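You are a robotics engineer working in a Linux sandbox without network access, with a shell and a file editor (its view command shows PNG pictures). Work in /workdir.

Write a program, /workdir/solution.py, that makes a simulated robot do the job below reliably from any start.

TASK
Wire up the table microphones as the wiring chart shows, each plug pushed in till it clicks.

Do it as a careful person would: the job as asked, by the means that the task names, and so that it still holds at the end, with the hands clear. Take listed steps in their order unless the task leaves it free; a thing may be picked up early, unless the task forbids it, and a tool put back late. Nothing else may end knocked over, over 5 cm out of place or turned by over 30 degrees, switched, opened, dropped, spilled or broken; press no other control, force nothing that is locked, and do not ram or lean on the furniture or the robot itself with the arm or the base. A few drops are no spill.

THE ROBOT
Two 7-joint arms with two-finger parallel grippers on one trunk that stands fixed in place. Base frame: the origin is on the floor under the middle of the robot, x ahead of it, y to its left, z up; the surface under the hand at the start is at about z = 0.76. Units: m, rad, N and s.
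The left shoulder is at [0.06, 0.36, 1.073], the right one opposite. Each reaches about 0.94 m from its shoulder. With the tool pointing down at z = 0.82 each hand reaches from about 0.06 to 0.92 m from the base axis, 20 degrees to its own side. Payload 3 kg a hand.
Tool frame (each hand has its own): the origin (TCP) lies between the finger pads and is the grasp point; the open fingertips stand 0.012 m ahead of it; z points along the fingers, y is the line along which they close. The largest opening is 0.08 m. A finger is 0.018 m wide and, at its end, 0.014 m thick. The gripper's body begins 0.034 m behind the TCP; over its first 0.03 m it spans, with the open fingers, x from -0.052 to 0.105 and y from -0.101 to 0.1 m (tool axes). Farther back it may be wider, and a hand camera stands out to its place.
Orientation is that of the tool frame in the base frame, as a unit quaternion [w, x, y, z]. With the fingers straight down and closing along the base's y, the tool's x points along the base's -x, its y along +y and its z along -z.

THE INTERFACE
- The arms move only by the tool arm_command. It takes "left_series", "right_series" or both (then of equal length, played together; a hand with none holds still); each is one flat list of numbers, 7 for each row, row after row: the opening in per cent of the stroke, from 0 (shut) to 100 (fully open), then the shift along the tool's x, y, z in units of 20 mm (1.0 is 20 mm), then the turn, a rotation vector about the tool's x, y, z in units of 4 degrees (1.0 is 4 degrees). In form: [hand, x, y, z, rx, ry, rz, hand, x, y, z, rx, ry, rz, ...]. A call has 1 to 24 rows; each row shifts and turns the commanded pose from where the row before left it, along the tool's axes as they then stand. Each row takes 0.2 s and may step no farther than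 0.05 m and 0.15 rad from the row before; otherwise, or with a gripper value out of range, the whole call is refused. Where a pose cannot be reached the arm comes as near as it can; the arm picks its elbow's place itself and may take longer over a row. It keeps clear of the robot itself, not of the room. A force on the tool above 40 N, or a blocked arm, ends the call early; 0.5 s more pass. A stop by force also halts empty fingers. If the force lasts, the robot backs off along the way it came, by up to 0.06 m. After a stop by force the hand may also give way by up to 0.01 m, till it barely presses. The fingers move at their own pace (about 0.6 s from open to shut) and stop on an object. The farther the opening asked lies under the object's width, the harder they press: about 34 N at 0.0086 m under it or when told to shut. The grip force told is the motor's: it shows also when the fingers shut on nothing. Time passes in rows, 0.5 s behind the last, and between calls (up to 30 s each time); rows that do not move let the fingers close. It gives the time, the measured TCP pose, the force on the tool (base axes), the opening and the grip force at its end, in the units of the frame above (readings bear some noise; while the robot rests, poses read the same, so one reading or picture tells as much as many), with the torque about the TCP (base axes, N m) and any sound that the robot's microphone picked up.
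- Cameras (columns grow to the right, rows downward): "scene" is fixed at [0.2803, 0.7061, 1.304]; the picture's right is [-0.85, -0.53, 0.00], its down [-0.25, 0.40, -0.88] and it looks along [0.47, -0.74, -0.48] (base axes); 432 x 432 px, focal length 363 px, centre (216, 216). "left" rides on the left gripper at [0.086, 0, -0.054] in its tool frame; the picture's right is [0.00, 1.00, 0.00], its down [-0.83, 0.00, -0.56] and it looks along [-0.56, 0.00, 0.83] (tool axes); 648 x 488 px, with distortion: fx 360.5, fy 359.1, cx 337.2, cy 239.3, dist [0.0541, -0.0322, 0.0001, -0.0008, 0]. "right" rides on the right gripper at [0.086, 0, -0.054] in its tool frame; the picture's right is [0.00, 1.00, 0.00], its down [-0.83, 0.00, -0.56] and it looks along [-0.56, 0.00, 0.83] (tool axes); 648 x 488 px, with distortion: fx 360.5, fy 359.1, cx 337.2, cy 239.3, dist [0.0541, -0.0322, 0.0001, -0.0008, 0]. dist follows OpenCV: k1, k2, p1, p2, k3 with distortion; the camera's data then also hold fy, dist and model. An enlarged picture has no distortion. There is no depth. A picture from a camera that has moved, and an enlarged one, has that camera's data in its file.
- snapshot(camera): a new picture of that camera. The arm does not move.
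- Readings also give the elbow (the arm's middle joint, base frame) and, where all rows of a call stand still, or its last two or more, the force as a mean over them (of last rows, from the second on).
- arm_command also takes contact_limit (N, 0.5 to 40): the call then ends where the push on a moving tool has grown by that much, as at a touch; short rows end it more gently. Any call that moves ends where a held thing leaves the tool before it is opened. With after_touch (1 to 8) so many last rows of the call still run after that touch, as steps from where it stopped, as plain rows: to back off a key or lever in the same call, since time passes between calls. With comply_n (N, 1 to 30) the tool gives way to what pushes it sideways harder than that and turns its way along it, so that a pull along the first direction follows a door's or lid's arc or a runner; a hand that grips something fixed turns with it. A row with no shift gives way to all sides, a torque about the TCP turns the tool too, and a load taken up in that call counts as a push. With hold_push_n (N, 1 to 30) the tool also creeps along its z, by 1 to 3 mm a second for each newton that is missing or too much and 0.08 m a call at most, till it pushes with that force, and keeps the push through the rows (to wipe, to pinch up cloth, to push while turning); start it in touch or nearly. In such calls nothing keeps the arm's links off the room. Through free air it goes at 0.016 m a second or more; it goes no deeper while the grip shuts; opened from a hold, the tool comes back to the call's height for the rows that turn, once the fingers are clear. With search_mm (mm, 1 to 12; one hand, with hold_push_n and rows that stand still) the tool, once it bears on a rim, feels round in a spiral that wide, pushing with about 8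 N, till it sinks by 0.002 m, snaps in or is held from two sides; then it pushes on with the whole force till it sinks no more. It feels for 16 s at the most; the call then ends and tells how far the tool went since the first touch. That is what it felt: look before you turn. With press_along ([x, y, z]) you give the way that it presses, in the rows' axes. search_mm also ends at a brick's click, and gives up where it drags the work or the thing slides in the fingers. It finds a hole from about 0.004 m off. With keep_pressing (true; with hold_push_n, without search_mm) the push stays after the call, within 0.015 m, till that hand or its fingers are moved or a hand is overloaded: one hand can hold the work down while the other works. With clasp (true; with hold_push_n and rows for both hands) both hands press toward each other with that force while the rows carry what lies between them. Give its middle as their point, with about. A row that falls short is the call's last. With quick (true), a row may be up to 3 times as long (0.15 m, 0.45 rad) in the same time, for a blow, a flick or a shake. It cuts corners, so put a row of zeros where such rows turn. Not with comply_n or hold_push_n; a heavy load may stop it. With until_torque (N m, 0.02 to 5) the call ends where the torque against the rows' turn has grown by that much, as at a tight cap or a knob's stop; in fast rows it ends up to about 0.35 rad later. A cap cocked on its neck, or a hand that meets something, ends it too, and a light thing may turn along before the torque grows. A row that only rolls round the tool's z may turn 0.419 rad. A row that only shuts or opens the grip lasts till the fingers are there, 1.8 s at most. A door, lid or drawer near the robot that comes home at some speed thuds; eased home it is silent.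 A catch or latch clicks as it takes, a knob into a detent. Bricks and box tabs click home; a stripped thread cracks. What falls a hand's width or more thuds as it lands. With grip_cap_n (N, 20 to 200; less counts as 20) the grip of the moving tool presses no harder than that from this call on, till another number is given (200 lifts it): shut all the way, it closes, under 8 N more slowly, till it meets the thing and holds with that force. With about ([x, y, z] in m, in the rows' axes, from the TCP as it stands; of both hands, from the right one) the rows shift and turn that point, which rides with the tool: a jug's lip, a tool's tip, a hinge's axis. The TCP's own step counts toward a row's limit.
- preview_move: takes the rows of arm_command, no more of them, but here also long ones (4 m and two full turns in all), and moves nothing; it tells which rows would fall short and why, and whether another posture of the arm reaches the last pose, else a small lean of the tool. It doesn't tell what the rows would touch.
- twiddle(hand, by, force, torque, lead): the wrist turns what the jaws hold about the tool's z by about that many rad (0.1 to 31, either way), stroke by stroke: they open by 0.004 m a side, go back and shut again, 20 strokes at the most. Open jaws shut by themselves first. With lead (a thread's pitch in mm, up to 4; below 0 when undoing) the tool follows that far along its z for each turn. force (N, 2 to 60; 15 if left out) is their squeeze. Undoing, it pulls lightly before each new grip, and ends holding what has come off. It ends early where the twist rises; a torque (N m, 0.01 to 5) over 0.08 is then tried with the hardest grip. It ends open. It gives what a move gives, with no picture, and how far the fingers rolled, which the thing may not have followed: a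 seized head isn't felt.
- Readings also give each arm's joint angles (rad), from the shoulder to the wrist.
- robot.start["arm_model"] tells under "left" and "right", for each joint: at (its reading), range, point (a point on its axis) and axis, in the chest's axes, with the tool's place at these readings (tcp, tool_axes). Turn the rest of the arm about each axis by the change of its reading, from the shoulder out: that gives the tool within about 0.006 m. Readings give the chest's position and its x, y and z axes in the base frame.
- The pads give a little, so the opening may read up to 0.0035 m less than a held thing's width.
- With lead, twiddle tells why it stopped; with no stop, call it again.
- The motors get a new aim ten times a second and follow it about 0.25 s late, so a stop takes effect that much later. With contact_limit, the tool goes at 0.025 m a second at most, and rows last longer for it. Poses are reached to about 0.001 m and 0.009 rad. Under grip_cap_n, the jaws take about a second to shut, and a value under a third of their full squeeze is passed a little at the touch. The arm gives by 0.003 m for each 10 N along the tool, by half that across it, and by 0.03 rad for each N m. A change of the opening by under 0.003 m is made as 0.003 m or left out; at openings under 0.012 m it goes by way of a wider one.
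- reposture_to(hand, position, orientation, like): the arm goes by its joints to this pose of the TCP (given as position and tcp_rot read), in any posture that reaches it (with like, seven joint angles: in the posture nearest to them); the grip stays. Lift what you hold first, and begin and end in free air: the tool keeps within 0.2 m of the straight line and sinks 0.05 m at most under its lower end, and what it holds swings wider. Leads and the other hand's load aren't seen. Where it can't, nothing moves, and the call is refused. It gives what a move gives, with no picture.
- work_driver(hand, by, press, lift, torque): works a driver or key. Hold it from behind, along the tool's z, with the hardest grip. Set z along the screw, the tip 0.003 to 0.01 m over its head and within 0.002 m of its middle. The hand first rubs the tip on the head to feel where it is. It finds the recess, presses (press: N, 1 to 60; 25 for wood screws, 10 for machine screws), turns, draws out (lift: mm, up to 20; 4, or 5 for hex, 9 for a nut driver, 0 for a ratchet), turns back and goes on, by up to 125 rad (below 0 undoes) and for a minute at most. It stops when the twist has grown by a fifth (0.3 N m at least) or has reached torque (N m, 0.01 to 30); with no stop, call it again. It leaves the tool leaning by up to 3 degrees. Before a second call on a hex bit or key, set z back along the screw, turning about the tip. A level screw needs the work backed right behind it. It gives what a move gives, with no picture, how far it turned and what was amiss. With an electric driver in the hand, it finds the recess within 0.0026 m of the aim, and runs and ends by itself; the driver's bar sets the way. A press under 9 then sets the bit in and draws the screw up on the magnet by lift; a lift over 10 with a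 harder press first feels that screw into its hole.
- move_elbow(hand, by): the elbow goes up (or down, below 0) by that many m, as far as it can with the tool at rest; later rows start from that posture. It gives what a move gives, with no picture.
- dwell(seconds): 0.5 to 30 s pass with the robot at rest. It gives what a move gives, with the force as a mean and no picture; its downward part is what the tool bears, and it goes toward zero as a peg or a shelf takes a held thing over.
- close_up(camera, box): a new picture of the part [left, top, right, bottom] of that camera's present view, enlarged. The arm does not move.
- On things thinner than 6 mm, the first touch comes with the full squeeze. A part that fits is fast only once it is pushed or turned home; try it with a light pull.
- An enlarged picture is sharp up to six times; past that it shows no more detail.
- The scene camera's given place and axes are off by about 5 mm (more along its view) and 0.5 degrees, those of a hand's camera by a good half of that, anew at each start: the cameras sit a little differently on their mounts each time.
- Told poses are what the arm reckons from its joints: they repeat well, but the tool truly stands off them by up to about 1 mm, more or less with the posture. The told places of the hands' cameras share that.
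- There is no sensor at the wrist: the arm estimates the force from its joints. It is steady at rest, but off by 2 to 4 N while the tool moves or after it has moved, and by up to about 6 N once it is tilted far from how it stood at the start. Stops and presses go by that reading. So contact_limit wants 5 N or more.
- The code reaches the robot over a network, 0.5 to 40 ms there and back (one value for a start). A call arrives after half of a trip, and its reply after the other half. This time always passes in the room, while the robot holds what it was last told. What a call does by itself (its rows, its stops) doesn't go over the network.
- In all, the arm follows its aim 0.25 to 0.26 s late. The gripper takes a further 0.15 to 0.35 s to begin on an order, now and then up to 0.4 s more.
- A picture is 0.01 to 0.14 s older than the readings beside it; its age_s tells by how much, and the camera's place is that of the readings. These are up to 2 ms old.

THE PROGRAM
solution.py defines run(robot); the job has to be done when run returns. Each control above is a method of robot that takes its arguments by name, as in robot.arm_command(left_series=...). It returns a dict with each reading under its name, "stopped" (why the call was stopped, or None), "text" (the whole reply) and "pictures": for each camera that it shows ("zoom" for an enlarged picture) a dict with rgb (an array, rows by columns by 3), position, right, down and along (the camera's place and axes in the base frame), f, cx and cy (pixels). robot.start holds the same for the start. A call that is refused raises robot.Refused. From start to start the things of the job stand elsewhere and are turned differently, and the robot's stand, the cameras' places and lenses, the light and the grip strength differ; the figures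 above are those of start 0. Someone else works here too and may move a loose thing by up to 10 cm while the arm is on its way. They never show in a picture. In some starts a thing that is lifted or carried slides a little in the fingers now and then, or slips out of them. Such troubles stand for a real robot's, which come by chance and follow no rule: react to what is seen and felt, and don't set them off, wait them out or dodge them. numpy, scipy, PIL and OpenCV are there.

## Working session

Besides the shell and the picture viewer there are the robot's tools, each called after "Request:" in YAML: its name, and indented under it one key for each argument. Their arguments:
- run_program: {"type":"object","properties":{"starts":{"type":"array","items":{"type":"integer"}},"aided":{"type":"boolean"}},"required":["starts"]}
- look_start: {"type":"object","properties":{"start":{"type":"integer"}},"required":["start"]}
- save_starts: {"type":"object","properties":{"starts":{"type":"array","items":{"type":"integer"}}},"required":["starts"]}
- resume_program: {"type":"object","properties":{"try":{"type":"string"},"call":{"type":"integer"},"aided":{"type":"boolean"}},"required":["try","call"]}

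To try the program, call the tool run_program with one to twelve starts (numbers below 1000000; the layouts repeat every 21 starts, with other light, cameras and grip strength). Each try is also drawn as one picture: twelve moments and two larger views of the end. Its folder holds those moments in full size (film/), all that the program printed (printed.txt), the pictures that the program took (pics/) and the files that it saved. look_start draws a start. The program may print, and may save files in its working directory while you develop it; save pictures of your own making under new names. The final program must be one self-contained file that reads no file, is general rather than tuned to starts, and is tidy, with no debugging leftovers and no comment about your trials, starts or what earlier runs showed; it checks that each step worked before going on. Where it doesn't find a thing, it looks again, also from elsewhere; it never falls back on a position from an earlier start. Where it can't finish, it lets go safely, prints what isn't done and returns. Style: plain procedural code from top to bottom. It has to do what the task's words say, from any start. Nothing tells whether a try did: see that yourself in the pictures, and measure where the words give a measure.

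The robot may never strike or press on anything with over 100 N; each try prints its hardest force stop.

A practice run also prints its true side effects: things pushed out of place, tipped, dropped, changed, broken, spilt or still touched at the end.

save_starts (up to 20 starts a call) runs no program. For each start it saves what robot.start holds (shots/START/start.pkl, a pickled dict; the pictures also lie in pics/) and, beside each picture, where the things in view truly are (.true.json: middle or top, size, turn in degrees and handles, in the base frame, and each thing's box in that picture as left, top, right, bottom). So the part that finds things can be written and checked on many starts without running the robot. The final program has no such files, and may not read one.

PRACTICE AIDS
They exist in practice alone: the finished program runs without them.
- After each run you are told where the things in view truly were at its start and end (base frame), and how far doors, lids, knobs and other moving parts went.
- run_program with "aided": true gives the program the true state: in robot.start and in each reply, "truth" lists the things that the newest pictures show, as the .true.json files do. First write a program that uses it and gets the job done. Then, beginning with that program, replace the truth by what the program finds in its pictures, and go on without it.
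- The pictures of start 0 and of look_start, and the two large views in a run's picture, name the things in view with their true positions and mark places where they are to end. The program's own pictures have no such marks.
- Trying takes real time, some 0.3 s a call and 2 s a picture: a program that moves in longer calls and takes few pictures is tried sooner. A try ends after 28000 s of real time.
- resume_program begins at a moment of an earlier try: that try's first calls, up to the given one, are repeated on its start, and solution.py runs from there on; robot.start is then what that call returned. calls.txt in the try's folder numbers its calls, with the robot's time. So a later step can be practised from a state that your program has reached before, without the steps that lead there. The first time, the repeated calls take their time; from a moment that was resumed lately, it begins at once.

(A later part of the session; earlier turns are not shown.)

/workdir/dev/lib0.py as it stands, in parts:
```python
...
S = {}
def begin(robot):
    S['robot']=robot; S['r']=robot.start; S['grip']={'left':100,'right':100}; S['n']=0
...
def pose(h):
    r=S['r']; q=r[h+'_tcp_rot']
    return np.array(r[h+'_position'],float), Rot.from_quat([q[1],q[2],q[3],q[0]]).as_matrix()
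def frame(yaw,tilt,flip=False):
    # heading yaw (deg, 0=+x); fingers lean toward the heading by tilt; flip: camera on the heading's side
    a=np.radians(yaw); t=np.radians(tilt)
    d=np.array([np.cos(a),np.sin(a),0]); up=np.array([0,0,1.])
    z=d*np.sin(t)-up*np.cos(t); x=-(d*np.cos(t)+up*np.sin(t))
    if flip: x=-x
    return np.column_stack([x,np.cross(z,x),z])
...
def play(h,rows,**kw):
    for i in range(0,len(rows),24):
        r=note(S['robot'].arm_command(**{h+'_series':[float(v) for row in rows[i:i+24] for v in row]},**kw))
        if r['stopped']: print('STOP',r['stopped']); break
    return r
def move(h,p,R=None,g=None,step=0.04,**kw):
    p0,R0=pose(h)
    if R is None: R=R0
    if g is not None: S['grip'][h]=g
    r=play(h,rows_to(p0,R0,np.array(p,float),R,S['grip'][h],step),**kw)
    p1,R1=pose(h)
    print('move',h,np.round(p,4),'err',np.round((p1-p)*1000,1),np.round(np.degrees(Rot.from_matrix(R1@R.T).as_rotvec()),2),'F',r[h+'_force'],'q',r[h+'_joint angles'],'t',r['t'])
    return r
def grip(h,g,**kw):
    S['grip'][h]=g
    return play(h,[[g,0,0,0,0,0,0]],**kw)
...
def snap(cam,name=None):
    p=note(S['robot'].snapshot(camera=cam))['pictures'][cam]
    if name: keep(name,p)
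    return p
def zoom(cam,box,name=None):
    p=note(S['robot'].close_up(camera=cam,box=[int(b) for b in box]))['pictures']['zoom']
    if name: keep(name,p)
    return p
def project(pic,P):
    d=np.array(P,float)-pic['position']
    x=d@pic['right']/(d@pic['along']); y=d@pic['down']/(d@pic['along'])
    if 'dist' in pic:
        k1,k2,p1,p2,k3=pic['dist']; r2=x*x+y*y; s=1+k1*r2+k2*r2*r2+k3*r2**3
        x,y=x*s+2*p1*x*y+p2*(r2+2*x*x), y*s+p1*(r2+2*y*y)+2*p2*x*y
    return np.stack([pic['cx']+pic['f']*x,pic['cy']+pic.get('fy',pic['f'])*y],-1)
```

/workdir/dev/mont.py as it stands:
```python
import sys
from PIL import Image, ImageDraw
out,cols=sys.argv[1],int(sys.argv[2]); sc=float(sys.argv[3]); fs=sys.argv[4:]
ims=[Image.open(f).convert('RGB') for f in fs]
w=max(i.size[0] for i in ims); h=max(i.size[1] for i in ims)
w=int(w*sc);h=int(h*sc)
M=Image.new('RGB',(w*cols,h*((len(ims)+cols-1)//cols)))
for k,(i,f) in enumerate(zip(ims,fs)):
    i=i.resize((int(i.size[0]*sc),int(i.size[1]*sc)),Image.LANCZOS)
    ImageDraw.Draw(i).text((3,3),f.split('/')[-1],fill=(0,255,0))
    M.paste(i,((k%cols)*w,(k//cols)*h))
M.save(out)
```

Request:
run_program:
  starts: [0]
  aided: true

```text
start 0: the program ran to its end; ended at 22 s after 39 calls; force stops 0; side effects: none; picture: runs/005_start0/film.png
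truly, at the start (base frame, m): red audio lead middle [0.609, 0.162, 0.763]; red audio plug middle [0.624, 0.326, 0.766], turned -5.0 degrees; red audio plug middle [0.594, -0.002, 0.766], turned 175.0 degrees; white usb lead middle [0.705, 0.183, 0.763]; white usb plug middle [0.761, 0.335, 0.766], turned -20.0 degrees; white usb plug middle [0.648, 0.031, 0.766], turned 160.0 degrees; blue network lead middle [0.733, 0.087, 0.763]; blue network plug middle [0.767, 0.246, 0.766], turned -4.0 degrees; blue network plug middle [0.691, -0.07, 0.766], turned 170.0 degrees; blue network lead middle [0.701, -0.482, 0.763]; blue network plug middle [0.725, -0.319, 0.766], turned -9.0 degrees; blue network plug middle [0.677, -0.645, 0.766], turned 171.0 degrees; blue network lead middle [0.609, -0.4, 0.763]; blue network plug middle [0.582, -0.238, 0.766], turned 9.0 degrees; blue network plug middle [0.635, -0.563, 0.766], turned -171.0 degrees; blue network lead middle [0.671, -0.33, 0.763]
truly, at the end (base frame, m): red audio lead middle [0.609, 0.162, 0.763]; red audio plug middle [0.624, 0.326, 0.766], turned -5.0 degrees; red audio plug middle [0.594, -0.002, 0.766], turned 175.0 degrees; white usb lead middle [0.705, 0.183, 0.763]; white usb plug middle [0.761, 0.335, 0.766], turned -20.0 degrees; white usb plug middle [0.648, 0.031, 0.766], turned 160.0 degrees; blue network lead middle [0.733, 0.087, 0.763]; blue network plug middle [0.767, 0.246, 0.766], turned -4.0 degrees; blue network plug middle [0.691, -0.07, 0.766], turned 170.0 degrees; blue network lead middle [0.701, -0.482, 0.763]; blue network plug middle [0.725, -0.319, 0.766], turned -9.0 degrees; blue network plug middle [0.677, -0.645, 0.766], turned 171.0 degrees; blue network lead middle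 [0.609, -0.4, 0.763]; blue network plug middle [0.582, -0.238, 0.766], turned 9.0 degrees; blue network plug middle [0.635, -0.563, 0.766], turned -171.0 degrees; blue network lead middle [0.671, -0.33, 0.763]
87, 0.763], 'corners': [[0.695, -0.048, 0.766], [0.766, 0.224, 0.766], [0.766, 0.224, 0.766], [0.695, -0.048, 0.766]], 'top_z': 0.766}, {'name': 'blue network plug', 'centre': [0.767, 0.246, 0.766], 'size': [0.016, 0.013, 0.049], 'yaw': -4.0, 'tilt': 90, 'foot_top_z': [0.76, 0.773]}, {'name': 'blue network plug', 'centre': [0.691, -0.07, 0.766], 'size': [0.016, 0.013, 0.049], 'yaw': 170.0, 'tilt': 90, 'foot_top_z': [0.76, 0.773]}, {'name': 'blue network lead', 'centre': [0.701, -0.482, 0.763], 'corners': [[0.68, -0.622, 0.766], [0.722, -0.342, 0.766], [0.722, -0.342, 0.766], [0.68, -0.622, 0.766]], 'top_z': 0.766}, {'name': 'blue network plug', 'centre': [0.725, -0.319, 0.766], 'size': [0.016, 0.013, 0.049], 'yaw': -9.0, 'tilt': 90, 'foot_top_z': [0.76, 0.773]}, {'name': 'blue network plug', 'centre': [0.677, -0.645, 0.766], 'size': [0.016, 0.013, 0.049], 'yaw': 171.0, 'tilt': 90, 'foot_top_z': [0.76, 0.773]}, {'name': 'blue network lead', 'centre': [0.609, -0.4, 0.763], 'corners': [[0.632, -0.54, 0.766], [0.632, -0.54, 0.766], [0.586, -0.26, 0.766], [0.586, -0.26, 0.766]], 'top_z': 0.766}, {'name': 'blue network plug', 'centre': [0.582, -0.238, 0.766], 'size': [0.016, 0.013, 0.049], 'yaw': 9.0, 'tilt': 90, 'foot_top_z': [0.76, 0.773]}, {'name': 'blue network plug', 'centre': [0.635, -0.563, 0.766], 'size': [0.016, 0.013, 0.049], 'yaw': -171.0, 'tilt': 90, 'foot_top_z': [0.76, 0.773]}, {'name': 'blue network lead', 'centre': [0.671, -0.33, 0.763], 'corners': [[0.675, -0.471, 0.766], [0.675, -0.471, 0.766], [0.652, -0.189, 0.766], [0.652, -0.189, 0.766]], 'top_z':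 0.766}]
move left [0.55 0.35 1.05] err [ 0.1 -0.8  0.5] [0.   0.11 0.  ] F [0.6, -0.4, -0.4] q [-0.246, -0.152, 0.26, 2.293, 0.045, 0.997, -0.014] t 11.8
move right [ 0.7  -0.2   0.86] err [-0.1 -0.2 -0.2] [0.   0.04 0.  ] F [0.9, -0.4, -0.3] q [0.316, 0.532, -0.103, 2.072, -0.387, 0.126, 0.613] t 14.0
move right [ 0.7  -0.3   0.86] err [0.7 1.1 0.1] [ 0.2  -0.15 -0.12] F [1.0, -0.8, 0.3] q [-0.44, 0.571, 0.48, 2.128, -0.37, 0.113, -0.152] t 16.1
move right [ 0.7  -0.1   0.86] err [-0.6 -1.5 -0.5] [-0.21  0.19 -0.03] F [-0.7, -1.0, 0.8] q [0.768, 0.651, -0.384, 1.862, -0.295, 0.415, 1.18] t 18.8
move right [ 0.62 -0.25  0.95] err [-0.5 -0.2 -1.1] [-0.04 -0.17  0.34] F [1.0, -0.1, 0.1] q [0.335, 0.145, -0.138, 2.321, -0.079, 0.417, 0.262] t 20.4
move right [ 0.7  -0.4   0.92] err [-0.8 -0.4  0.7] [ 0.23  0.11 -0.11] F [0.5, -0.8, 0.8] q [0.084, 0.456, -0.162, 1.847, 0.099, 0.848, -0.126] t 21.9
[]
```

```bash
cd /workdir; cd runs/005_start0; python3 ../../dev/mont.py ../../v/a.png 3 0.9 L0.png L1.png L3.png L0_z0.png L0_z1.png L0_z4.png R0.png R3.png R4.png
```

```text
(no output)
```

View /workdir/v/a.png

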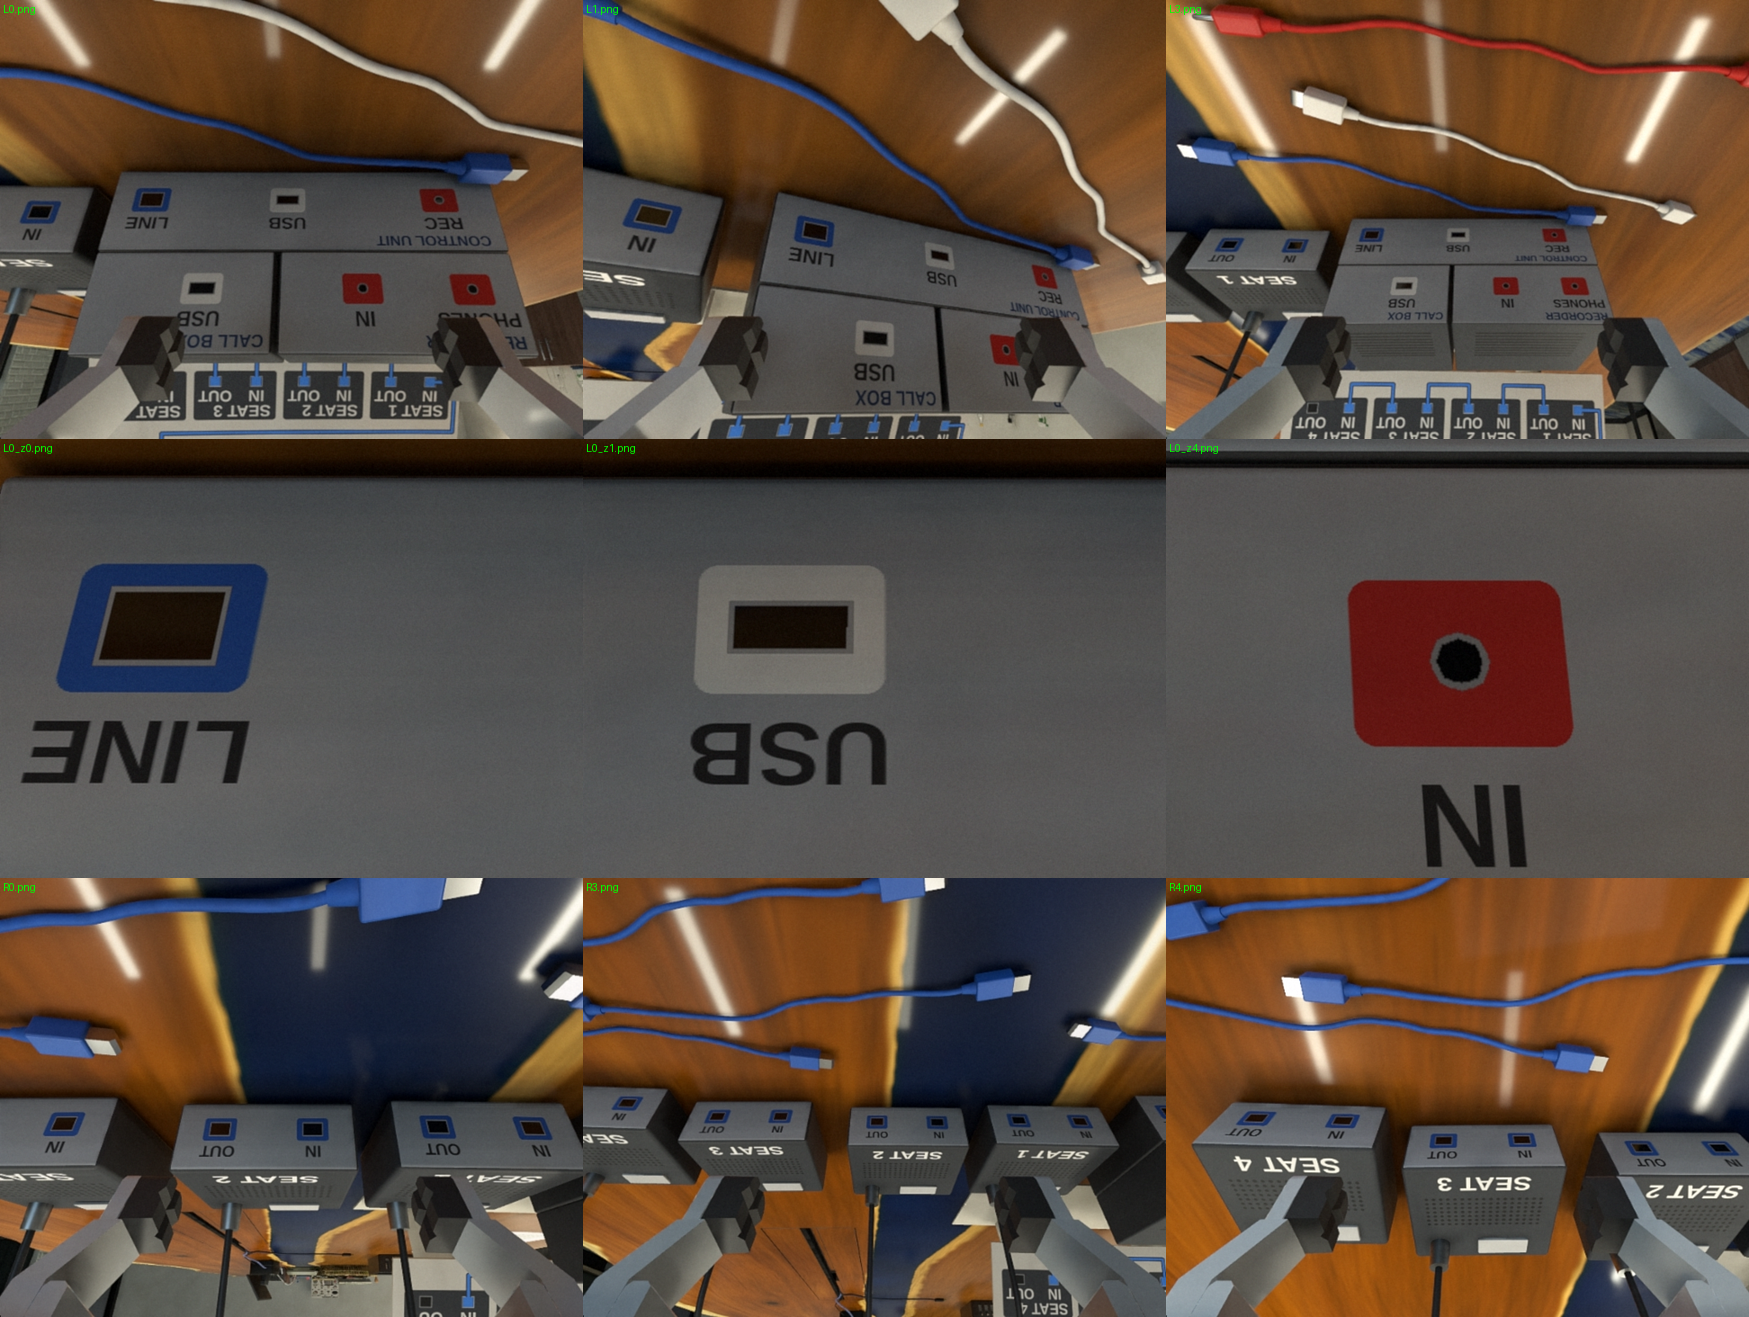

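```bash
cd /workdir; cat > dev/g1.py <<'E'
import sys; sys.path.insert(0,'dev')
from lib0 import *
from scipy.optimize import least_squares
D='runs/005_start0/'
def load(n): return pickle.load(open(D+n+'.pkl','rb'))
def rays(pic,uv):
    uv=np.array(uv,float).reshape(-1,1,2)
    K=np.array([[pic['f'],0,pic['cx']],[0,pic.get('fy',pic['f']),pic['cy']],[0,0,1]])
    xy=cv2.undistortPoints(uv,K,np.array(pic.get('dist',[0]*5),float)).reshape(-1,2)
    return xy[:,:1]*pic['right']+xy[:,1:]*pic['down']+pic['along']
def rect(pic,c,yaw,w,h,res):
    a=np.radians(yaw); u=np.array([np.sin(a),-np.cos(a),0]); v=np.array([0,0,-1.])
    X,Y=np.meshgrid((np.arange(int(w/res))-int(w/res)/2+.5)*res,(np.arange(int(h/res))-int(h/res)/2+.5)*res)
    m=project(pic,np.array(c)+X[...,None]*u+Y[...,None]*v).astype(np.float32)
    return cv2.remap(pic['rgb'],m[...,0],m[...,1],cv2.INTER_CUBIC)
if __name__=='__main__':
    # dark hole centres by guess
    guess={'L':[[0.787,0.05,0.783],[0.787,0.135,0.783],[0.787,0.22,0.783],[0.787,0.09,0.838],[0.787,0.17,0.838],[0.787,0.222,0.838]]}
    ims=[rect(load(f'L{i}'),[0.787,0.134,0.817],0,0.26,0.13,0.0004) for i in range(5)]
    ims.append(np.zeros_like(ims[0]))
    cv2.imwrite('v/a.png',np.vstack([np.hstack(ims[i:i+2]) for i in (0,2,4)])[:,:,::-1])
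E
python3 dev/g1.py; python3 - <<'E'
import pickle,glob
for f in sorted(glob.glob('/workdir/runs/005_start0/*_truth.pk')):
    t=pickle.load(open(f,'rb'))
    print(f,[x for x in t if 'plug' not in x['name'] and 'lead' not in x['name']])
E
```

```text
/workdir/runs/005_start0/L0_truth.pk []
/workdir/runs/005_start0/L1_truth.pk []
/workdir/runs/005_start0/L2_truth.pk []
/workdir/runs/005_start0/L3_truth.pk []
/workdir/runs/005_start0/L4_truth.pk []
/workdir/runs/005_start0/R0_truth.pk []
/workdir/runs/005_start0/R1_truth.pk []
/workdir/runs/005_start0/R2_truth.pk []
/workdir/runs/005_start0/R3_truth.pk []
/workdir/runs/005_start0/R4_truth.pk []
```

View /workdir/v/a.png

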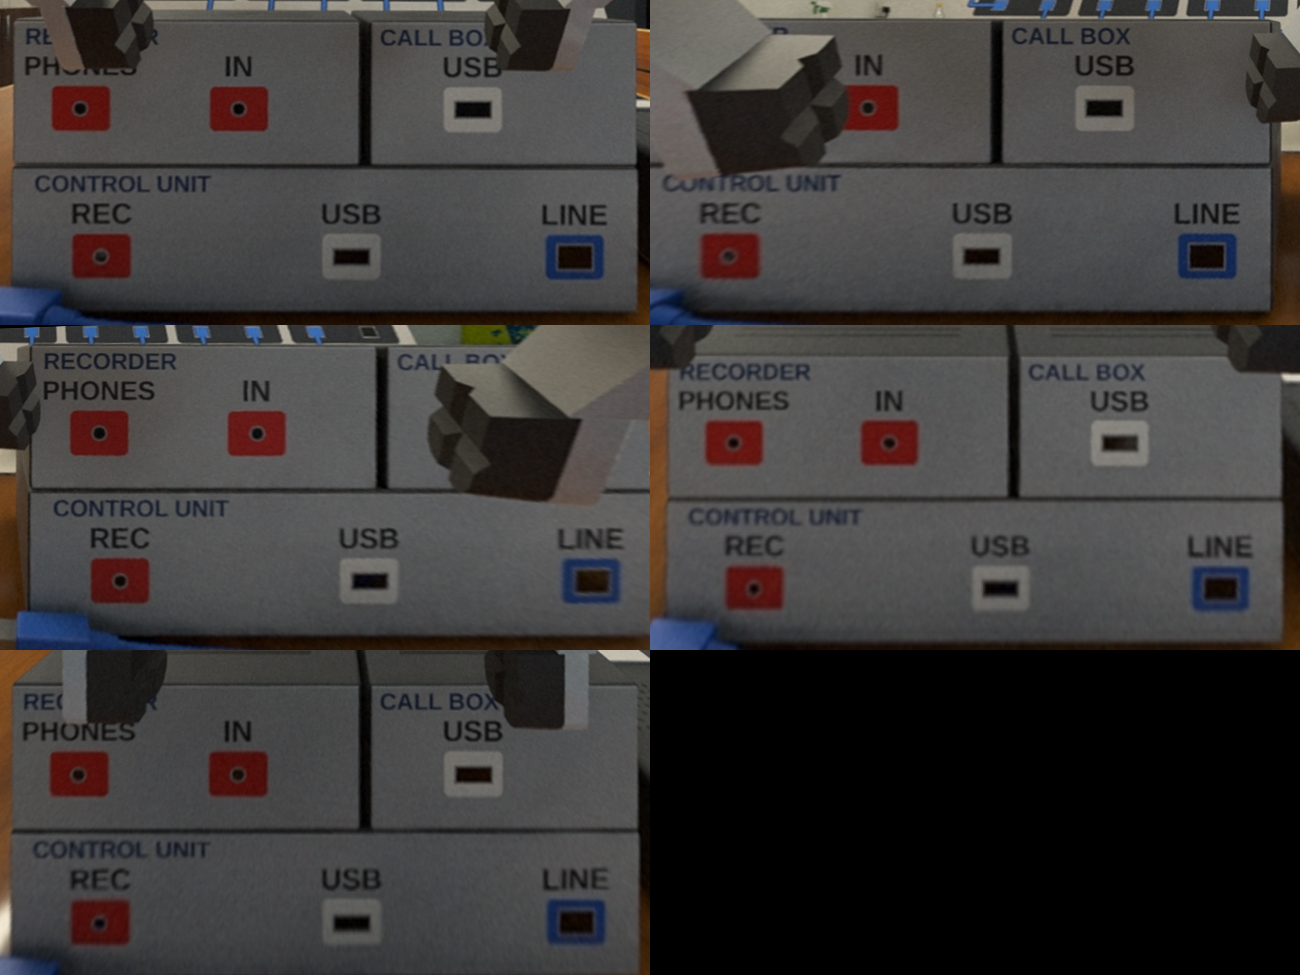

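```bash
cd /workdir; cat > dev/g2.py <<'E'
import sys; sys.path.insert(0,'dev')
from g1 import *
from scipy import ndimage as ni
import glob,os
def plate(pic,c,yaw,w=0.0225,h=0.0175,rng=0.007):
    res=0.0001
    im=rect(pic,c,yaw,0.044,0.038,res).astype(np.float32)
    im=cv2.GaussianBlur(im,(0,0),3)
    gx=np.linalg.norm(np.gradient(im,axis=1),axis=2); gy=np.linalg.norm(np.gradient(im,axis=0),axis=2)
    gx=ni.uniform_filter1d(gx,120,axis=0); gy=ni.uniform_filter1d(gy,160,axis=1)
    a,b=int(w/2/res),int(h/2/res); H,W=gx.shape; n=int(rng/res)
    ys,xs=np.mgrid[H//2-n:H//2+n,W//2-n:W//2+n]
    gxm=ni.maximum_filter1d(gx,9,axis=1); gym=ni.maximum_filter1d(gy,9,axis=0)
    sc=np.minimum(np.minimum(gxm[ys,xs-a],gxm[ys,xs+a]),np.minimum(gym[ys-b,xs],gym[ys+b,xs]))
    k=np.unravel_index(sc.argmax(),sc.shape); y,x=ys[k],xs[k]
    def pk(p,i):
        s=p[i-12:i+13]; wgt=np.maximum(s-0.6*s.max(),0); return (wgt*np.arange(i-12,i+13)).sum()/wgt.sum()
    l,r,t,bt=pk(gx[y],x-a),pk(gx[y],x+a),pk(gy[:,x],y-b),pk(gy[:,x],y+b)
    A=np.radians(yaw); u=np.array([np.sin(A),-np.cos(A),0]); v=np.array([0,0,-1.])
    P=np.array(c)+((l+r)/2-W/2+.5)*res*u+((t+bt)/2-H/2+.5)*res*v
    return P,(r-l)*res,(bt-t)*res,sc.max()
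if __name__=='__main__':
  for side,guess in (('L',[[0.783,0.036,0.780],[0.783,0.124,0.780],[0.783,0.223,0.780],[0.783,0.076,0.839],[0.783,0.168,0.839],[0.783,0.231,0.839]]),):
    obs=[]
    for f in sorted(glob.glob(D+side+'?.pkl')+glob.glob(D+side+'?_z?.pkl')):
        pic=pickle.load(open(f,'rb'))
        for j,g in enumerate(guess):
            uv=project(pic,g); m=pic['f']*0.012/np.linalg.norm(g-pic['position'])
            if not(m<uv[0]<648-m and m<uv[1]<488-m): continue
            P,w,h,s=plate(pic,g,0)
            print(os.path.basename(f),j,P.round(4),round(w,4),round(h,4),round(s,2))
            if s>0.8: obs.append((pic,j,project(pic,P),os.path.basename(f)))
    base={n:load(n) for n in [side+str(i) for i in range(5)]}
    def res(x):
        out=[]
        for pic,j,uv,n in obs:
            C=np.column_stack([pic['right'],pic['down'],pic['along']]); C2=C@Rot.from_rotvec(x[3:6]).as_matrix()
            q=dict(pic,position=pic['position']+C@x[:3],right=C2[:,0],down=C2[:,1],along=C2[:,2])
            P=x[6+3*j:9+3*j]
            out+=list((project(q,P)-uv)/pic['f']*np.linalg.norm(P-pic['position'])*1000)
        return np.r_[out,x[:3]/0.003*0.2,x[3:6]/0.005*0.2]
    s=least_squares(res,np.r_[np.zeros(6),np.ravel(guess)],loss='soft_l1',f_scale=0.3,x_scale=1e-3)
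    print(s.x[:6].round(4)); print(s.x[6:].reshape(-1,3).round(4)); 
    for o,r in zip(obs,s.fun[:-6].reshape(-1,2)): print(o[3],o[1],r.round(2),end='; ')
E
python3 dev/g2.py
```

```text
L0.pkl 0 [0.783  0.0362 0.7813] 0.0226 0.0173 4.94
L0.pkl 1 [0.783  0.1236 0.7863] 0.0228 0.0164 3.26
L0.pkl 2 [0.783  0.2215 0.7818] 0.0228 0.0171 4.86
L0.pkl 3 [0.783  0.0761 0.8391] 0.0227 0.0177 4.75
L0.pkl 4 [0.783  0.1677 0.8394] 0.0226 0.0172 6.34
L0.pkl 5 [0.783  0.2296 0.8396] 0.0226 0.0175 5.68
L0_z0.pkl 0 [0.783  0.0364 0.7818] 0.0227 0.0176 8.65
L0_z1.pkl 1 [0.783  0.1238 0.7822] 0.0227 0.0176 6.22
L0_z2.pkl 2 [0.783  0.2219 0.7824] 0.0228 0.0176 10.6
L0_z3.pkl 3 [0.783  0.077  0.8396] 0.0227 0.0176 8.25
L0_z4.pkl 4 [0.783  0.1684 0.8398] 0.0227 0.0176 11.52
L0_z5.pkl 5 [0.783  0.2302 0.8401] 0.0228 0.0176 11.19
L1.pkl 0 [0.783  0.0403 0.7816] 0.0227 0.0175 4.9
L1.pkl 1 [0.783  0.1282 0.7816] 0.0229 0.0178 3.46
L1.pkl 2 [0.783  0.2269 0.7817] 0.0225 0.0174 3.45
L1.pkl 3 [0.783  0.0804 0.8394] 0.0228 0.0177 4.13
L1.pkl 4 [0.783  0.1709 0.8395] 0.0204 0.0175 1.5
L1.pkl 5 [0.783  0.2355 0.8457] 0.0212 0.0175 0.54
L1_z0.pkl 0 [0.783  0.0405 0.7817] 0.0228 0.0177 7.76
L1_z1.pkl 1 [0.783  0.1287 0.7819] 0.0229 0.0178 5.8
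L1_z2.pkl 2 [0.783  0.2273 0.7821] 0.023 0.0177 9.86
L1_z3.pkl 3 [0.783  0.0809 0.8398] 0.0228 0.0176 6.74
L1_z4.pkl 4 [0.783  0.1722 0.845 ] 0.0214 0.0155 0.87
L1_z5.pkl 5 [0.783  0.2353 0.8456] 0.0215 0.0174 0.53
L2.pkl 0 [0.783  0.0328 0.7817] 0.0222 0.0173 3.24
L2.pkl 1 [0.783  0.1196 0.7817] 0.0228 0.0177 2.75
L2.pkl 2 [0.783  0.217  0.7818] 0.0226 0.0174 5.0
L2.pkl 3 [0.783  0.0835 0.8462] 0.0214 0.017 0.69
L2.pkl 4 [0.783  0.1636 0.8393] 0.0225 0.0174 6.3
L2.pkl 5 [0.783  0.2252 0.8395] 0.0226 0.0175 6.62
L2_z0.pkl 0 [0.783  0.0329 0.782 ] 0.0225 0.0175 8.03
L2_z1.pkl 1 [0.783  0.1196 0.7821] 0.0227 0.0176 7.02
L2_z2.pkl 2 [0.783  0.217  0.7821] 0.0228 0.0176 9.8
L2_z3.pkl 3 [0.783  0.084  0.8413] 0.0226 0.0183 0.5
L2_z4.pkl 4 [0.783  0.1635 0.8397] 0.0227 0.0176 12.04
L2_z5.pkl 5 [0.783  0.2254 0.8397] 0.0227 0.0176 10.73
L3.pkl 0 [0.783  0.0372 0.7836] 0.0222 0.0164 2.99
L3.pkl 1 [0.783  0.1238 0.7798] 0.0224 0.0174 2.43
L3.pkl 2 [0.783  0.2209 0.78  ] 0.0224 0.017 3.45
L3.pkl 3 [0.783  0.0769 0.8369] 0.0225 0.0178 4.15
L3.pkl 4 [0.783  0.1676 0.837 ] 0.0222 0.0174 4.72
L3.pkl 5 [0.783  0.2289 0.8369] 0.0224 0.0173 4.79
L4.pkl 0 [0.783  0.0362 0.7827] 0.0224 0.017 3.0
L4.pkl 1 [0.783  0.1234 0.7786] 0.0228 0.0177 2.13
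L4.pkl 2 [0.783  0.2216 0.7783] 0.0225 0.0172 3.13
L4.pkl 3 [0.783  0.0762 0.8407] 0.0227 0.0166 3.66
L4.pkl 4 [0.783  0.1677 0.8361] 0.0226 0.0174 4.34
L4.pkl 5 [0.783  0.2297 0.836 ] 0.0226 0.0174 5.06
[-0.0021 -0.0045  0.0001 -0.0054  0.0007 -0.0054]
[[0.7775 0.0366 0.7816]
 [0.7766 0.1221 0.7816]
 [0.7758 0.2173 0.7815]
 [0.777  0.0761 0.8376]
 [0.7762 0.1653 0.8375]
 [0.7759 0.2256 0.8373]]
L0.pkl 0 [-0.02  0.59]; L0.pkl 1 [ 0.29 -3.71]; L0.pkl 2 [0.54 0.21]; L0.pkl 3 [0.38 0.37]; L0.pkl 4 [0.37 0.19]; L0.pkl 5 [0.53 0.03]; L0_z0.pkl 0 [-0.09  0.06]; L0_z1.pkl 1 [-0.02 -0.2 ]; L0_z2.pkl 2 [-0.   -0.33]; L0_z3.pkl 3 [-0.51 -0.16]; L0_z4.pkl 4 [-0.42 -0.24]; L0_z5.pkl 5 [-0.28 -0.5 ]; L1.pkl 0 [-0.33  0.23]; L1.pkl 1 [0.09 0.19]; L1.pkl 2 [ 0.23 -0.08]; L1.pkl 3 [0.11 0.2 ]; L1.pkl 4 [1.64 0.24]; L1_z0.pkl 0 [-0.52  0.18]; L1_z1.pkl 1 [-0.35 -0.12]; L1_z2.pkl 2 [-0.25 -0.54]; L1_z3.pkl 3 [-0.38 -0.24]; L1_z4.pkl 4 [-0.66 -6.39]; L2.pkl 0 [-0.02  0.07]; L2.pkl 1 [-0.11  0.34]; L2.pkl 2 [0.01 0.44]; L2.pkl 4 [-0.09  0.22]; L2.pkl 5 [0.09 0.2 ]; L2_z0.pkl 0 [-0.02 -0.21]; L2_z1.pkl 1 [-0.04 -0.02]; L2_z2.pkl 2 [0.03 0.13]; L2_z4.pkl 4 [ 0.06 -0.19]; L2_z5.pkl 5 [-0.12 -0.07]; L3.pkl 0 [ 0.35 -2.8 ]; L3.pkl 1 [-0.12  0.31]; L3.pkl 2 [-0.15  0.11]; L3.pkl 3 [-0.19  0.37]; L3.pkl 4 [-0.12  0.2 ]; L3.pkl 5 [0.06 0.29]; L4.pkl 0 [ 1.52 -2.49]; L4.pkl 1 [ 0.25 -0.01]; L4.pkl 2 [-0.05 -0.03]; L4.pkl 3 [ 1.56 -3.54]; L4.pkl 4 [ 0.13 -0.05]; L4.pkl 5 [-0.09 -0.06]; 
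```

```bash
cd /workdir; python3 - <<'E'
import re
s=open('dev/lib0.py').read()
s=s.replace("pic['cx']+pic['f']*x,pic['cy']+","pic['cx']-.5+pic['f']*x,pic['cy']-.5+")
open('dev/lib0.py','w').write(s)
s=open('dev/g1.py').read()
s=s.replace("uv=np.array(uv,float).reshape(-1,1,2)","uv=np.array(uv,float).reshape(-1,1,2)+.5")
open('dev/g1.py','w').write(s)
E
cat > dev/g3.py <<'E'
import sys; sys.path.insert(0,'dev')
from g2 import *
def ba(side,guess,yaws,thr=2.5):
    obs=[]
    for f in sorted(glob.glob(D+side+'?.pkl')+glob.glob(D+side+'?_z?.pkl')):
        pic=pickle.load(open(f,'rb'))
        for j,g in enumerate(guess):
            uv=project(pic,g); m=pic['f']*0.012/np.linalg.norm(g-pic['position'])
            if not(m<uv[0]<648-m and m<uv[1]<488-m): continue
            P,w,h,s=plate(pic,g,yaws[j],0.022,0.017)
            if s>thr and abs(w-0.0222)<0.0009 and abs(h-0.0172)<0.0007: obs.append((pic,j,project(pic,P),os.path.basename(f)))
    def res(x):
        out=[]
        for pic,j,uv,n in obs:
            C=np.column_stack([pic['right'],pic['down'],pic['along']]); C2=C@Rot.from_rotvec(x[3:6]).as_matrix()
            q=dict(pic,position=pic['position']+C@x[:3],right=C2[:,0],down=C2[:,1],along=C2[:,2])
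            P=x[6+3*j:9+3*j]
            out+=list((project(q,P)-uv)/pic['f']*np.linalg.norm(P-pic['position'])*1000)
        return np.r_[out,x[:3]/0.003*0.2,x[3:6]/0.005*0.2]
    s=least_squares(res,np.r_[np.zeros(6),np.ravel(guess)],loss='cauchy',f_scale=0.3,x_scale=1e-3)
    print(s.x[:6].round(4)); print(s.x[6:].reshape(-1,3).round(4)); 
    for o,r in zip(obs,s.fun[:-6].reshape(-1,2)): print(o[3],o[1],r.round(2),end='; ')
    print()
    return s.x[6:].reshape(-1,3)
ba('L',[[0.780,0.036,0.780],[0.780,0.124,0.780],[0.780,0.220,0.780],[0.780,0.076,0.838],[0.780,0.168,0.838],[0.780,0.229,0.838]],[0]*6)
pic=load('R3'); p4=load('R4')
g=[]
for p,uv in [(pic,(1080-583,1122-878)),(pic,(1019-583,1120-878)),(pic,(937-583,1122-878)),(pic,(877-583,1122-878)),(pic,(780-583,1116-878)),(pic,(717-583,1116-878)),(p4,(1341-1166,1120-878)),(p4,(1256-1166,1118-878))]:
    d=rays(p,np.array(uv)/0.9)[0]; g.append(p['position']+d*(0.782-p['position'][2])/d[2])
print(np.round(g,4))
ba('R',np.array(g),[0]*8,1.5)
E
python3 dev/g3.py
```

```text
[-0.0014 -0.0034  0.0001 -0.0036 -0.0036 -0.0057]
[[0.7769 0.037  0.7828]
 [0.7767 0.122  0.7825]
 [0.7764 0.2171 0.7822]
 [0.7768 0.0763 0.8385]
 [0.7767 0.1653 0.8383]
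 [0.7765 0.2254 0.838 ]]
L0.pkl 0 [-0.04  0.27]; L0.pkl 1 [0.03 0.14]; L0.pkl 2 [0.25 0.08]; L0.pkl 3 [0.22 0.11]; L0.pkl 4 [0.14 0.08]; L0.pkl 5 [ 0.25 -0.07]; L0_z0.pkl 0 [ 0.15 -0.  ]; L0_z1.pkl 1 [ 0.07 -0.22]; L0_z2.pkl 2 [-0.04 -0.2 ]; L0_z3.pkl 3 [-0.46 -0.19]; L0_z4.pkl 4 [-0.44 -0.14]; L0_z5.pkl 5 [-0.34 -0.38]; L1.pkl 0 [-0.07  0.02]; L1.pkl 1 [ 0.06 -0.01]; L1.pkl 2 [ 0.07 -0.08]; L1.pkl 3 [0.15 0.13]; L1_z0.pkl 0 [-0.05  0.18]; L1_z1.pkl 1 [-0.12 -0.06]; L1_z2.pkl 2 [-0.09 -0.24]; L1_z3.pkl 3 [-0.13 -0.1 ]; L2.pkl 0 [-0.3  -0.19]; L2.pkl 1 [-0.21  0.1 ]; L2.pkl 2 [-0.08  0.34]; L2.pkl 4 [-0.15  0.09]; L2.pkl 5 [-0.03  0.09]; L2_z0.pkl 0 [ 0.03 -0.15]; L2_z1.pkl 1 [0.12 0.  ]; L2_z2.pkl 2 [0.16 0.25]; L2_z4.pkl 4 [ 0.22 -0.09]; L2_z5.pkl 5 [-0.05 -0.  ]; L3.pkl 2 [-0.07  0.11]; L3.pkl 3 [-0.02  0.02]; L3.pkl 4 [-0.03  0.19]; L3.pkl 5 [0.16 0.35]; L4.pkl 0 [ 1.5  -3.36]; L4.pkl 2 [ 0.   -0.09]; L4.pkl 4 [ 0.03 -0.12]; L4.pkl 5 [-0.04  0.01]; 
[[ 0.7945 -0.0508  0.782 ]
 [ 0.7918 -0.1133  0.782 ]
 [ 0.7962 -0.1962  0.782 ]
 [ 0.7967 -0.2583  0.782 ]
 [ 0.7867 -0.3558  0.782 ]
 [ 0.7869 -0.4179  0.782 ]
 [ 0.7672 -0.4961  0.782 ]
 [ 0.7648 -0.5575  0.782 ]]
[ 0.  0. -0.  0. -0.  0.]
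[[ 0.7948 -0.0478  0.7804]
 [ 0.7954 -0.1146  0.7838]
 [ 0.796  -0.1963  0.7821]
 [ 0.8021 -0.2588  0.7777]
 [ 0.7863 -0.3551  0.7824]
 [ 0.7869 -0.4179  0.782 ]
 [ 0.77   -0.4965  0.7792]
 [ 0.7667 -0.5592  0.7836]]
R2.pkl 0 [0. 0.]; R3.pkl 3 [ 0. -0.]; R3.pkl 4 [0. 0.]; R3.pkl 6 [-0. -0.]; R4.pkl 6 [0. 0.]; R4.pkl 7 [-0. -0.]; 
```

```bash
cd /workdir; cat > dev/e3.py <<'E'
def run(robot):
    begin(robot)
    move('left',[0.70,0.13,0.86],frame(0,0),g=20)
    for tilt in (0,10,15,20,25,30):
        move('left',[0.715,0.13,0.7915],frame(0,tilt))
        r=move('left',[0.775,0.13,0.7915],frame(0,tilt),step=0.005,contact_limit=6)
        print('TILT',tilt,r['left_position'],r['left_force'],r['left_ft_torque'],r['stopped'])
        if tilt in (0,20): snap('scene'); zoom('scene',[70,180,230,340],f'sc{tilt}')
        move('left',[0.715,0.13,0.7915],frame(0,tilt))
    # table clearance
    move('left',[0.70,0.42,0.86],frame(0,0),g=40)
    for tilt in (0,20,25,30,35):
        move('left',[0.70,0.42,0.80],frame(0,tilt))
        r=move('left',[0.70,0.42,0.765],frame(0,tilt),step=0.003,contact_limit=6)
        print('TABLE',tilt,r['left_position'],r['left_force'],r['left_ft_torque'],r['stopped'])
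        if tilt in (30,): snap('scene'); zoom('scene',[20,220,220,420],f'tb{tilt}')
        move('left',[0.70,0.42,0.80],frame(0,tilt))
E
cat dev/lib0.py dev/e3.py > solution.py
```

```text
(no output)
```

Request:
run_program:
  starts: [0]

```text
start 0: the program ran to its end; ended at 50 s after 41 calls; force stops 1, the hardest at 40 N; side effects: none; picture: runs/006_start0/film.png
truly, at the start (base frame, m): red audio lead middle [0.609, 0.162, 0.763]; red audio plug middle [0.624, 0.326, 0.766], turned -5.0 degrees; red audio plug middle [0.594, -0.002, 0.766], turned 175.0 degrees; white usb lead middle [0.705, 0.183, 0.763]; white usb plug middle [0.761, 0.335, 0.766], turned -20.0 degrees; white usb plug middle [0.648, 0.031, 0.766], turned 160.0 degrees; blue network lead middle [0.733, 0.087, 0.763]; blue network plug middle [0.767, 0.246, 0.766], turned -4.0 degrees; blue network plug middle [0.691, -0.07, 0.766], turned 170.0 degrees; blue network lead middle [0.701, -0.482, 0.763]; blue network plug middle [0.725, -0.319, 0.766], turned -9.0 degrees; blue network plug middle [0.677, -0.645, 0.766], turned 171.0 degrees; blue network lead middle [0.609, -0.4, 0.763]; blue network plug middle [0.582, -0.238, 0.766], turned 9.0 degrees; blue network plug middle [0.635, -0.563, 0.766], turned -171.0 degrees; blue network lead middle [0.671, -0.33, 0.763]
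truly, at the end (base frame, m): red audio lead middle [0.609, 0.162, 0.763]; red audio plug middle [0.624, 0.326, 0.766], turned -5.0 degrees; red audio plug middle [0.594, -0.002, 0.766], turned 175.0 degrees; white usb lead middle [0.705, 0.183, 0.763]; white usb plug middle [0.761, 0.335, 0.766], turned -20.0 degrees; white usb plug middle [0.648, 0.031, 0.766], turned 160.0 degrees; blue network lead middle [0.733, 0.087, 0.763]; blue network plug middle [0.767, 0.246, 0.766], turned -4.0 degrees; blue network plug middle [0.691, -0.07, 0.766], turned 170.0 degrees; blue network lead middle [0.701, -0.482, 0.763]; blue network plug middle [0.725, -0.319, 0.766], turned -9.0 degrees; blue network plug middle [0.677, -0.645, 0.766], turned 171.0 degrees; blue network lead middle [0.609, -0.4, 0.763]; blue network plug middle [0.582, -0.238, 0.766], turned 9.0 degrees; blue network plug middle [0.635, -0.563, 0.766], turned -171.0 degrees; blue network lead middle [0.671, -0.33, 0.763]
-0.06 -0.07 -0.25] F [0.1, 0.1, 0.8] q [-0.213, 0.651, 0.098, 2.114, -0.106, -0.054, -0.045] t 38.1
STOP stopped in row 11 (left hand): the force on the tool passed its limit at 40 N (the readings are from after the stop); the commanded pose is now the measured one
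move left [0.7   0.42  0.765] err [-0.3  0.3  9.5] [-0.06 -0.07 -0.25] F [-0.5, -0.9, 0.1] q [-0.202, 0.714, 0.086, 2.087, -0.106, -0.091, -0.047] t 40.6
TABLE 25 [0.6997, 0.4203, 0.7745] [-0.5, -0.9, 0.1] [0.15, -0.15, 0.0] stopped in row 11 (left hand): the force on the tool passed its limit at 40 N (the readings are from after the stop); the commanded pose is now the measured one
move left [0.7  0.42 0.8 ] err [ 0.6 -0.2 -0.7] [-0.06 -0.07 -0.25] F [-1.6, -0.2, 0.4] q [-0.211, 0.651, 0.096, 2.11, -0.105, -0.051, -0.045] t 41.3
move left [0.7  0.42 0.8 ] err [-0.4  1.2  0.8] [0.05 0.09 0.25] F [-0.8, -0.4, -0.1] q [-0.208, 0.663, 0.087, 2.145, -0.103, -0.183, -0.042] t 42.2
STOP stopped in row 11 (left hand): the force on the tool changed by as much as was asked; the commanded pose now lies on the row's line, as far along as the tool got
move left [0.7   0.42  0.765] err [-0.1 -0.2  9.7] [0.05 0.09 0.25] F [-1.7, 0.2, 1.0] q [-0.192, 0.733, 0.075, 2.114, -0.099, -0.222, -0.044] t 44.9
TABLE 30 [0.6999, 0.4198, 0.7747] [-1.7, 0.2, 1.0] [0.07, -0.19, -0.03] stopped in row 11 (left hand): the force on the tool changed by as much as was asked; the commanded pose now lies on the row's line, as far along as the tool got
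move left [0.7  0.42 0.8 ] err [-0.7 -0.4 -0.6] [ 0.31 -0.27 -0.27] F [-0.6, 0.8, 0.4] q [-0.202, 0.668, 0.086, 2.147, -0.106, -0.195, -0.047] t 45.6
move left [0.7  0.42 0.8 ] err [0.4 0.  0.8] [-0.21  0.2   0.29] F [-1.7, -0.9, 0.3] q [-0.216, 0.691, 0.094, 2.162, -0.108, -0.312, -0.044] t 46.4
STOP stopped in row 11 (left hand): the force on the tool changed by as much as was asked; the commanded pose now lies on the row's line, as far along as the tool got
move left [0.7   0.42  0.765] err [0.6 0.1 9.5] [ 0.03 -0.17 -0.11] F [-1.0, -1.8, 2.3] q [-0.208, 0.763, 0.084, 2.129, -0.11, -0.356, -0.052] t 49.1
TABLE 35 [0.7006, 0.4201, 0.7745] [-1.0, -1.8, 2.3] [0.1, -0.1, 0.04] stopped in row 11 (left hand): the force on the tool changed by as much as was asked; the commanded pose now lies on the row's line, as far along as the tool got
move left [0.7  0.42 0.8 ] err [-0.1  0.1 -0.6] [-0.04 -0.17 -0.25] F [-1.0, -0.8, 0.5] q [-0.218, 0.695, 0.094, 2.164, -0.113, -0.323, -0.047] t 50.0
```

```bash
cd /workdir; cd runs/006_start0; grep -E "TILT|TABLE" printed.txt; python3 ../../dev/mont.py ../../v/a.png 3 1 sc0.png sc20.png tb30.png
```

```text
TILT 0 [0.7252, 0.1291, 0.7915] [-0.8, 0.4, -0.3] [0.13, -0.06, -0.02] stopped in row 4 (left hand): the force on the tool changed by as much as was asked; the commanded pose now lies on the row's line, as far along as the tool got
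TILT 10 [0.7334, 0.1298, 0.7916] [-0.4, -0.4, -0.3] [0.12, -0.1, 0.06] stopped in row 6 (left hand): the force on the tool changed by as much as was asked; the commanded pose now lies on the row's line, as far along as the tool got
TILT 15 [0.7386, 0.1298, 0.7908] [-0.4, 0.4, -0.4] [-0.01, 0.0, -0.14] stopped in row 7 (left hand): the force on the tool changed by as much as was asked; the commanded pose now lies on the row's line, as far along as the tool got
TILT 20 [0.744, 0.1299, 0.7915] [-1.3, -1.0, 0.5] [0.02, -0.13, -0.03] stopped in row 8 (left hand): the force on the tool changed by as much as was asked; the commanded pose now lies on the row's line, as far along as the tool got
TILT 25 [0.7489, 0.1293, 0.7919] [0.2, -0.2, 0.9] [0.06, -0.11, 0.01] stopped in row 9 (left hand): the force on the tool changed by as much as was asked; the commanded pose now lies on the row's line, as far along as the tool got
TILT 30 [0.7553, 0.1291, 0.7938] [-3.3, -0.3, 2.3] [0.04, -0.33, -0.07] stopped in row 11 (left hand): the force on the tool changed by as much as was asked; the commanded pose now lies on the row's line, as far along as the tool got
TABLE 0 [0.7006, 0.42, 0.7719] [-1.4, -0.1, 0.3] [0.26, -0.11, -0.06] stopped in row 12 (left hand): the force on the tool changed by as much as was asked; the commanded pose now lies on the row's line, as far along as the tool got
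TABLE 20 [0.7003, 0.42, 0.7742] [-0.5, -0.1, 2.0] [-0.02, -0.05, -0.14] stopped in row 11 (left hand): the force on the tool changed by as much as was asked; the commanded pose now lies on the row's line, as far along as the tool got
TABLE 25 [0.6997, 0.4203, 0.7745] [-0.5, -0.9, 0.1] [0.15, -0.15, 0.0] stopped in row 11 (left hand): the force on the tool passed its limit at 40 N (the readings are from after the stop); the commanded pose is now the measured one
TABLE 30 [0.6999, 0.4198, 0.7747] [-1.7, 0.2, 1.0] [0.07, -0.19, -0.03] stopped in row 11 (left hand): the force on the tool changed by as much as was asked; the commanded pose now lies on the row's line, as far along as the tool got
TABLE 35 [0.7006, 0.4201, 0.7745] [-1.0, -1.8, 2.3] [0.1, -0.1, 0.04] stopped in row 11 (left hand): the force on the tool changed by as much as was asked; the commanded pose now lies on the row's line, as far along as the tool got
```

View /workdir/v/a.png

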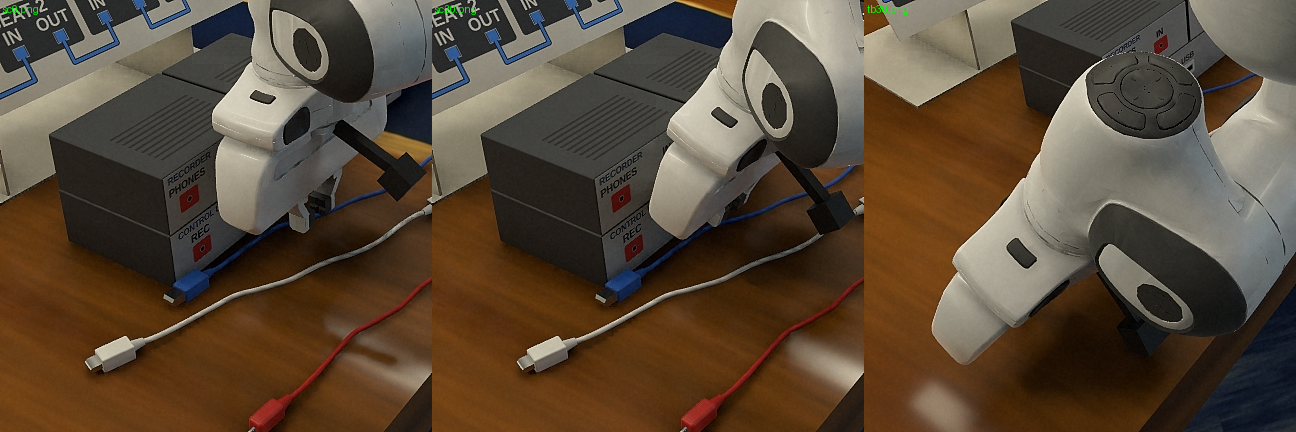

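```bash
cd /workdir; cat > dev/e4.py <<'E'
def plugs():
    return [t for t in S['r']['truth'] if 'plug' in t['name']]
def near(P,c):
    return min([t for t in plugs() if t['name'][0]==c],key=lambda t:np.linalg.norm(np.array(t['centre'][:2])-P[:2]))
def show(tag):
    snap('scene'); zoom('scene',[80,170,300,390],tag)
    print(tag,[(t['name'][0],t['centre'],t['yaw'],t['tilt']) for t in plugs() if t['centre'][1]>-0.15])
def pick(h,c,hd,tilt,back):
    d=np.array([np.cos(np.radians(hd)),np.sin(np.radians(hd)),0]); t=np.radians(tilt)
    z=0.76+0.012*np.cos(t)+0.009*np.sin(t)+0.001
    P=np.array([c[0],c[1],z])-d*back
    move(h,P+[0,0,0.06],frame(hd,tilt),g=45)
    move(h,P,frame(hd,tilt),step=0.02)
    r=grip(h,0); print('grip',r[h+'_opening'],r[h+'_grasp_force'],r[h+'_position'],r[h+'_force'])
    return r[h+'_position'][2]-0.7665
def run(robot):
    begin(robot)
    t=near(np.array([0.648,0.031]),'w')
    dz=pick('left',t['centre'],t['yaw']+90-360,30,0.011)
    snap('left','held0'); show('s0')
    p,R=pose('left')
    move('left',p+[0,0,0.05])
    move('left',[0.68,0.122,0.83],frame(0,30))
    snap('left','held1'); show('s1')
    move('left',[0.735,0.122,0.7822+dz],frame(0,30))
    move('left',[0.735,0.122,0.7822+dz],frame(0,30))
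    snap('left','held2'); zoom('left',[217,230,457,410],'held2z'); show('s2')
    for i in range(12):
        p,R=pose('left')
        r=play('left',[[0,*(R.T@[0.002,0,0]/0.02),0,0,0]])
        print(i,r['text'] if i==0 else '',r['left_position'],r['left_force'],r['left_opening'],[ (k,v) for k,v in r.items() if 'sound' in k or 'hear' in k])
        if r['left_force'][0]<-22: break
    print(r['text'])
    snap('left','held3'); show('s3')
E
cat dev/lib0.py dev/e4.py > solution.py
```

```text
(no output)
```

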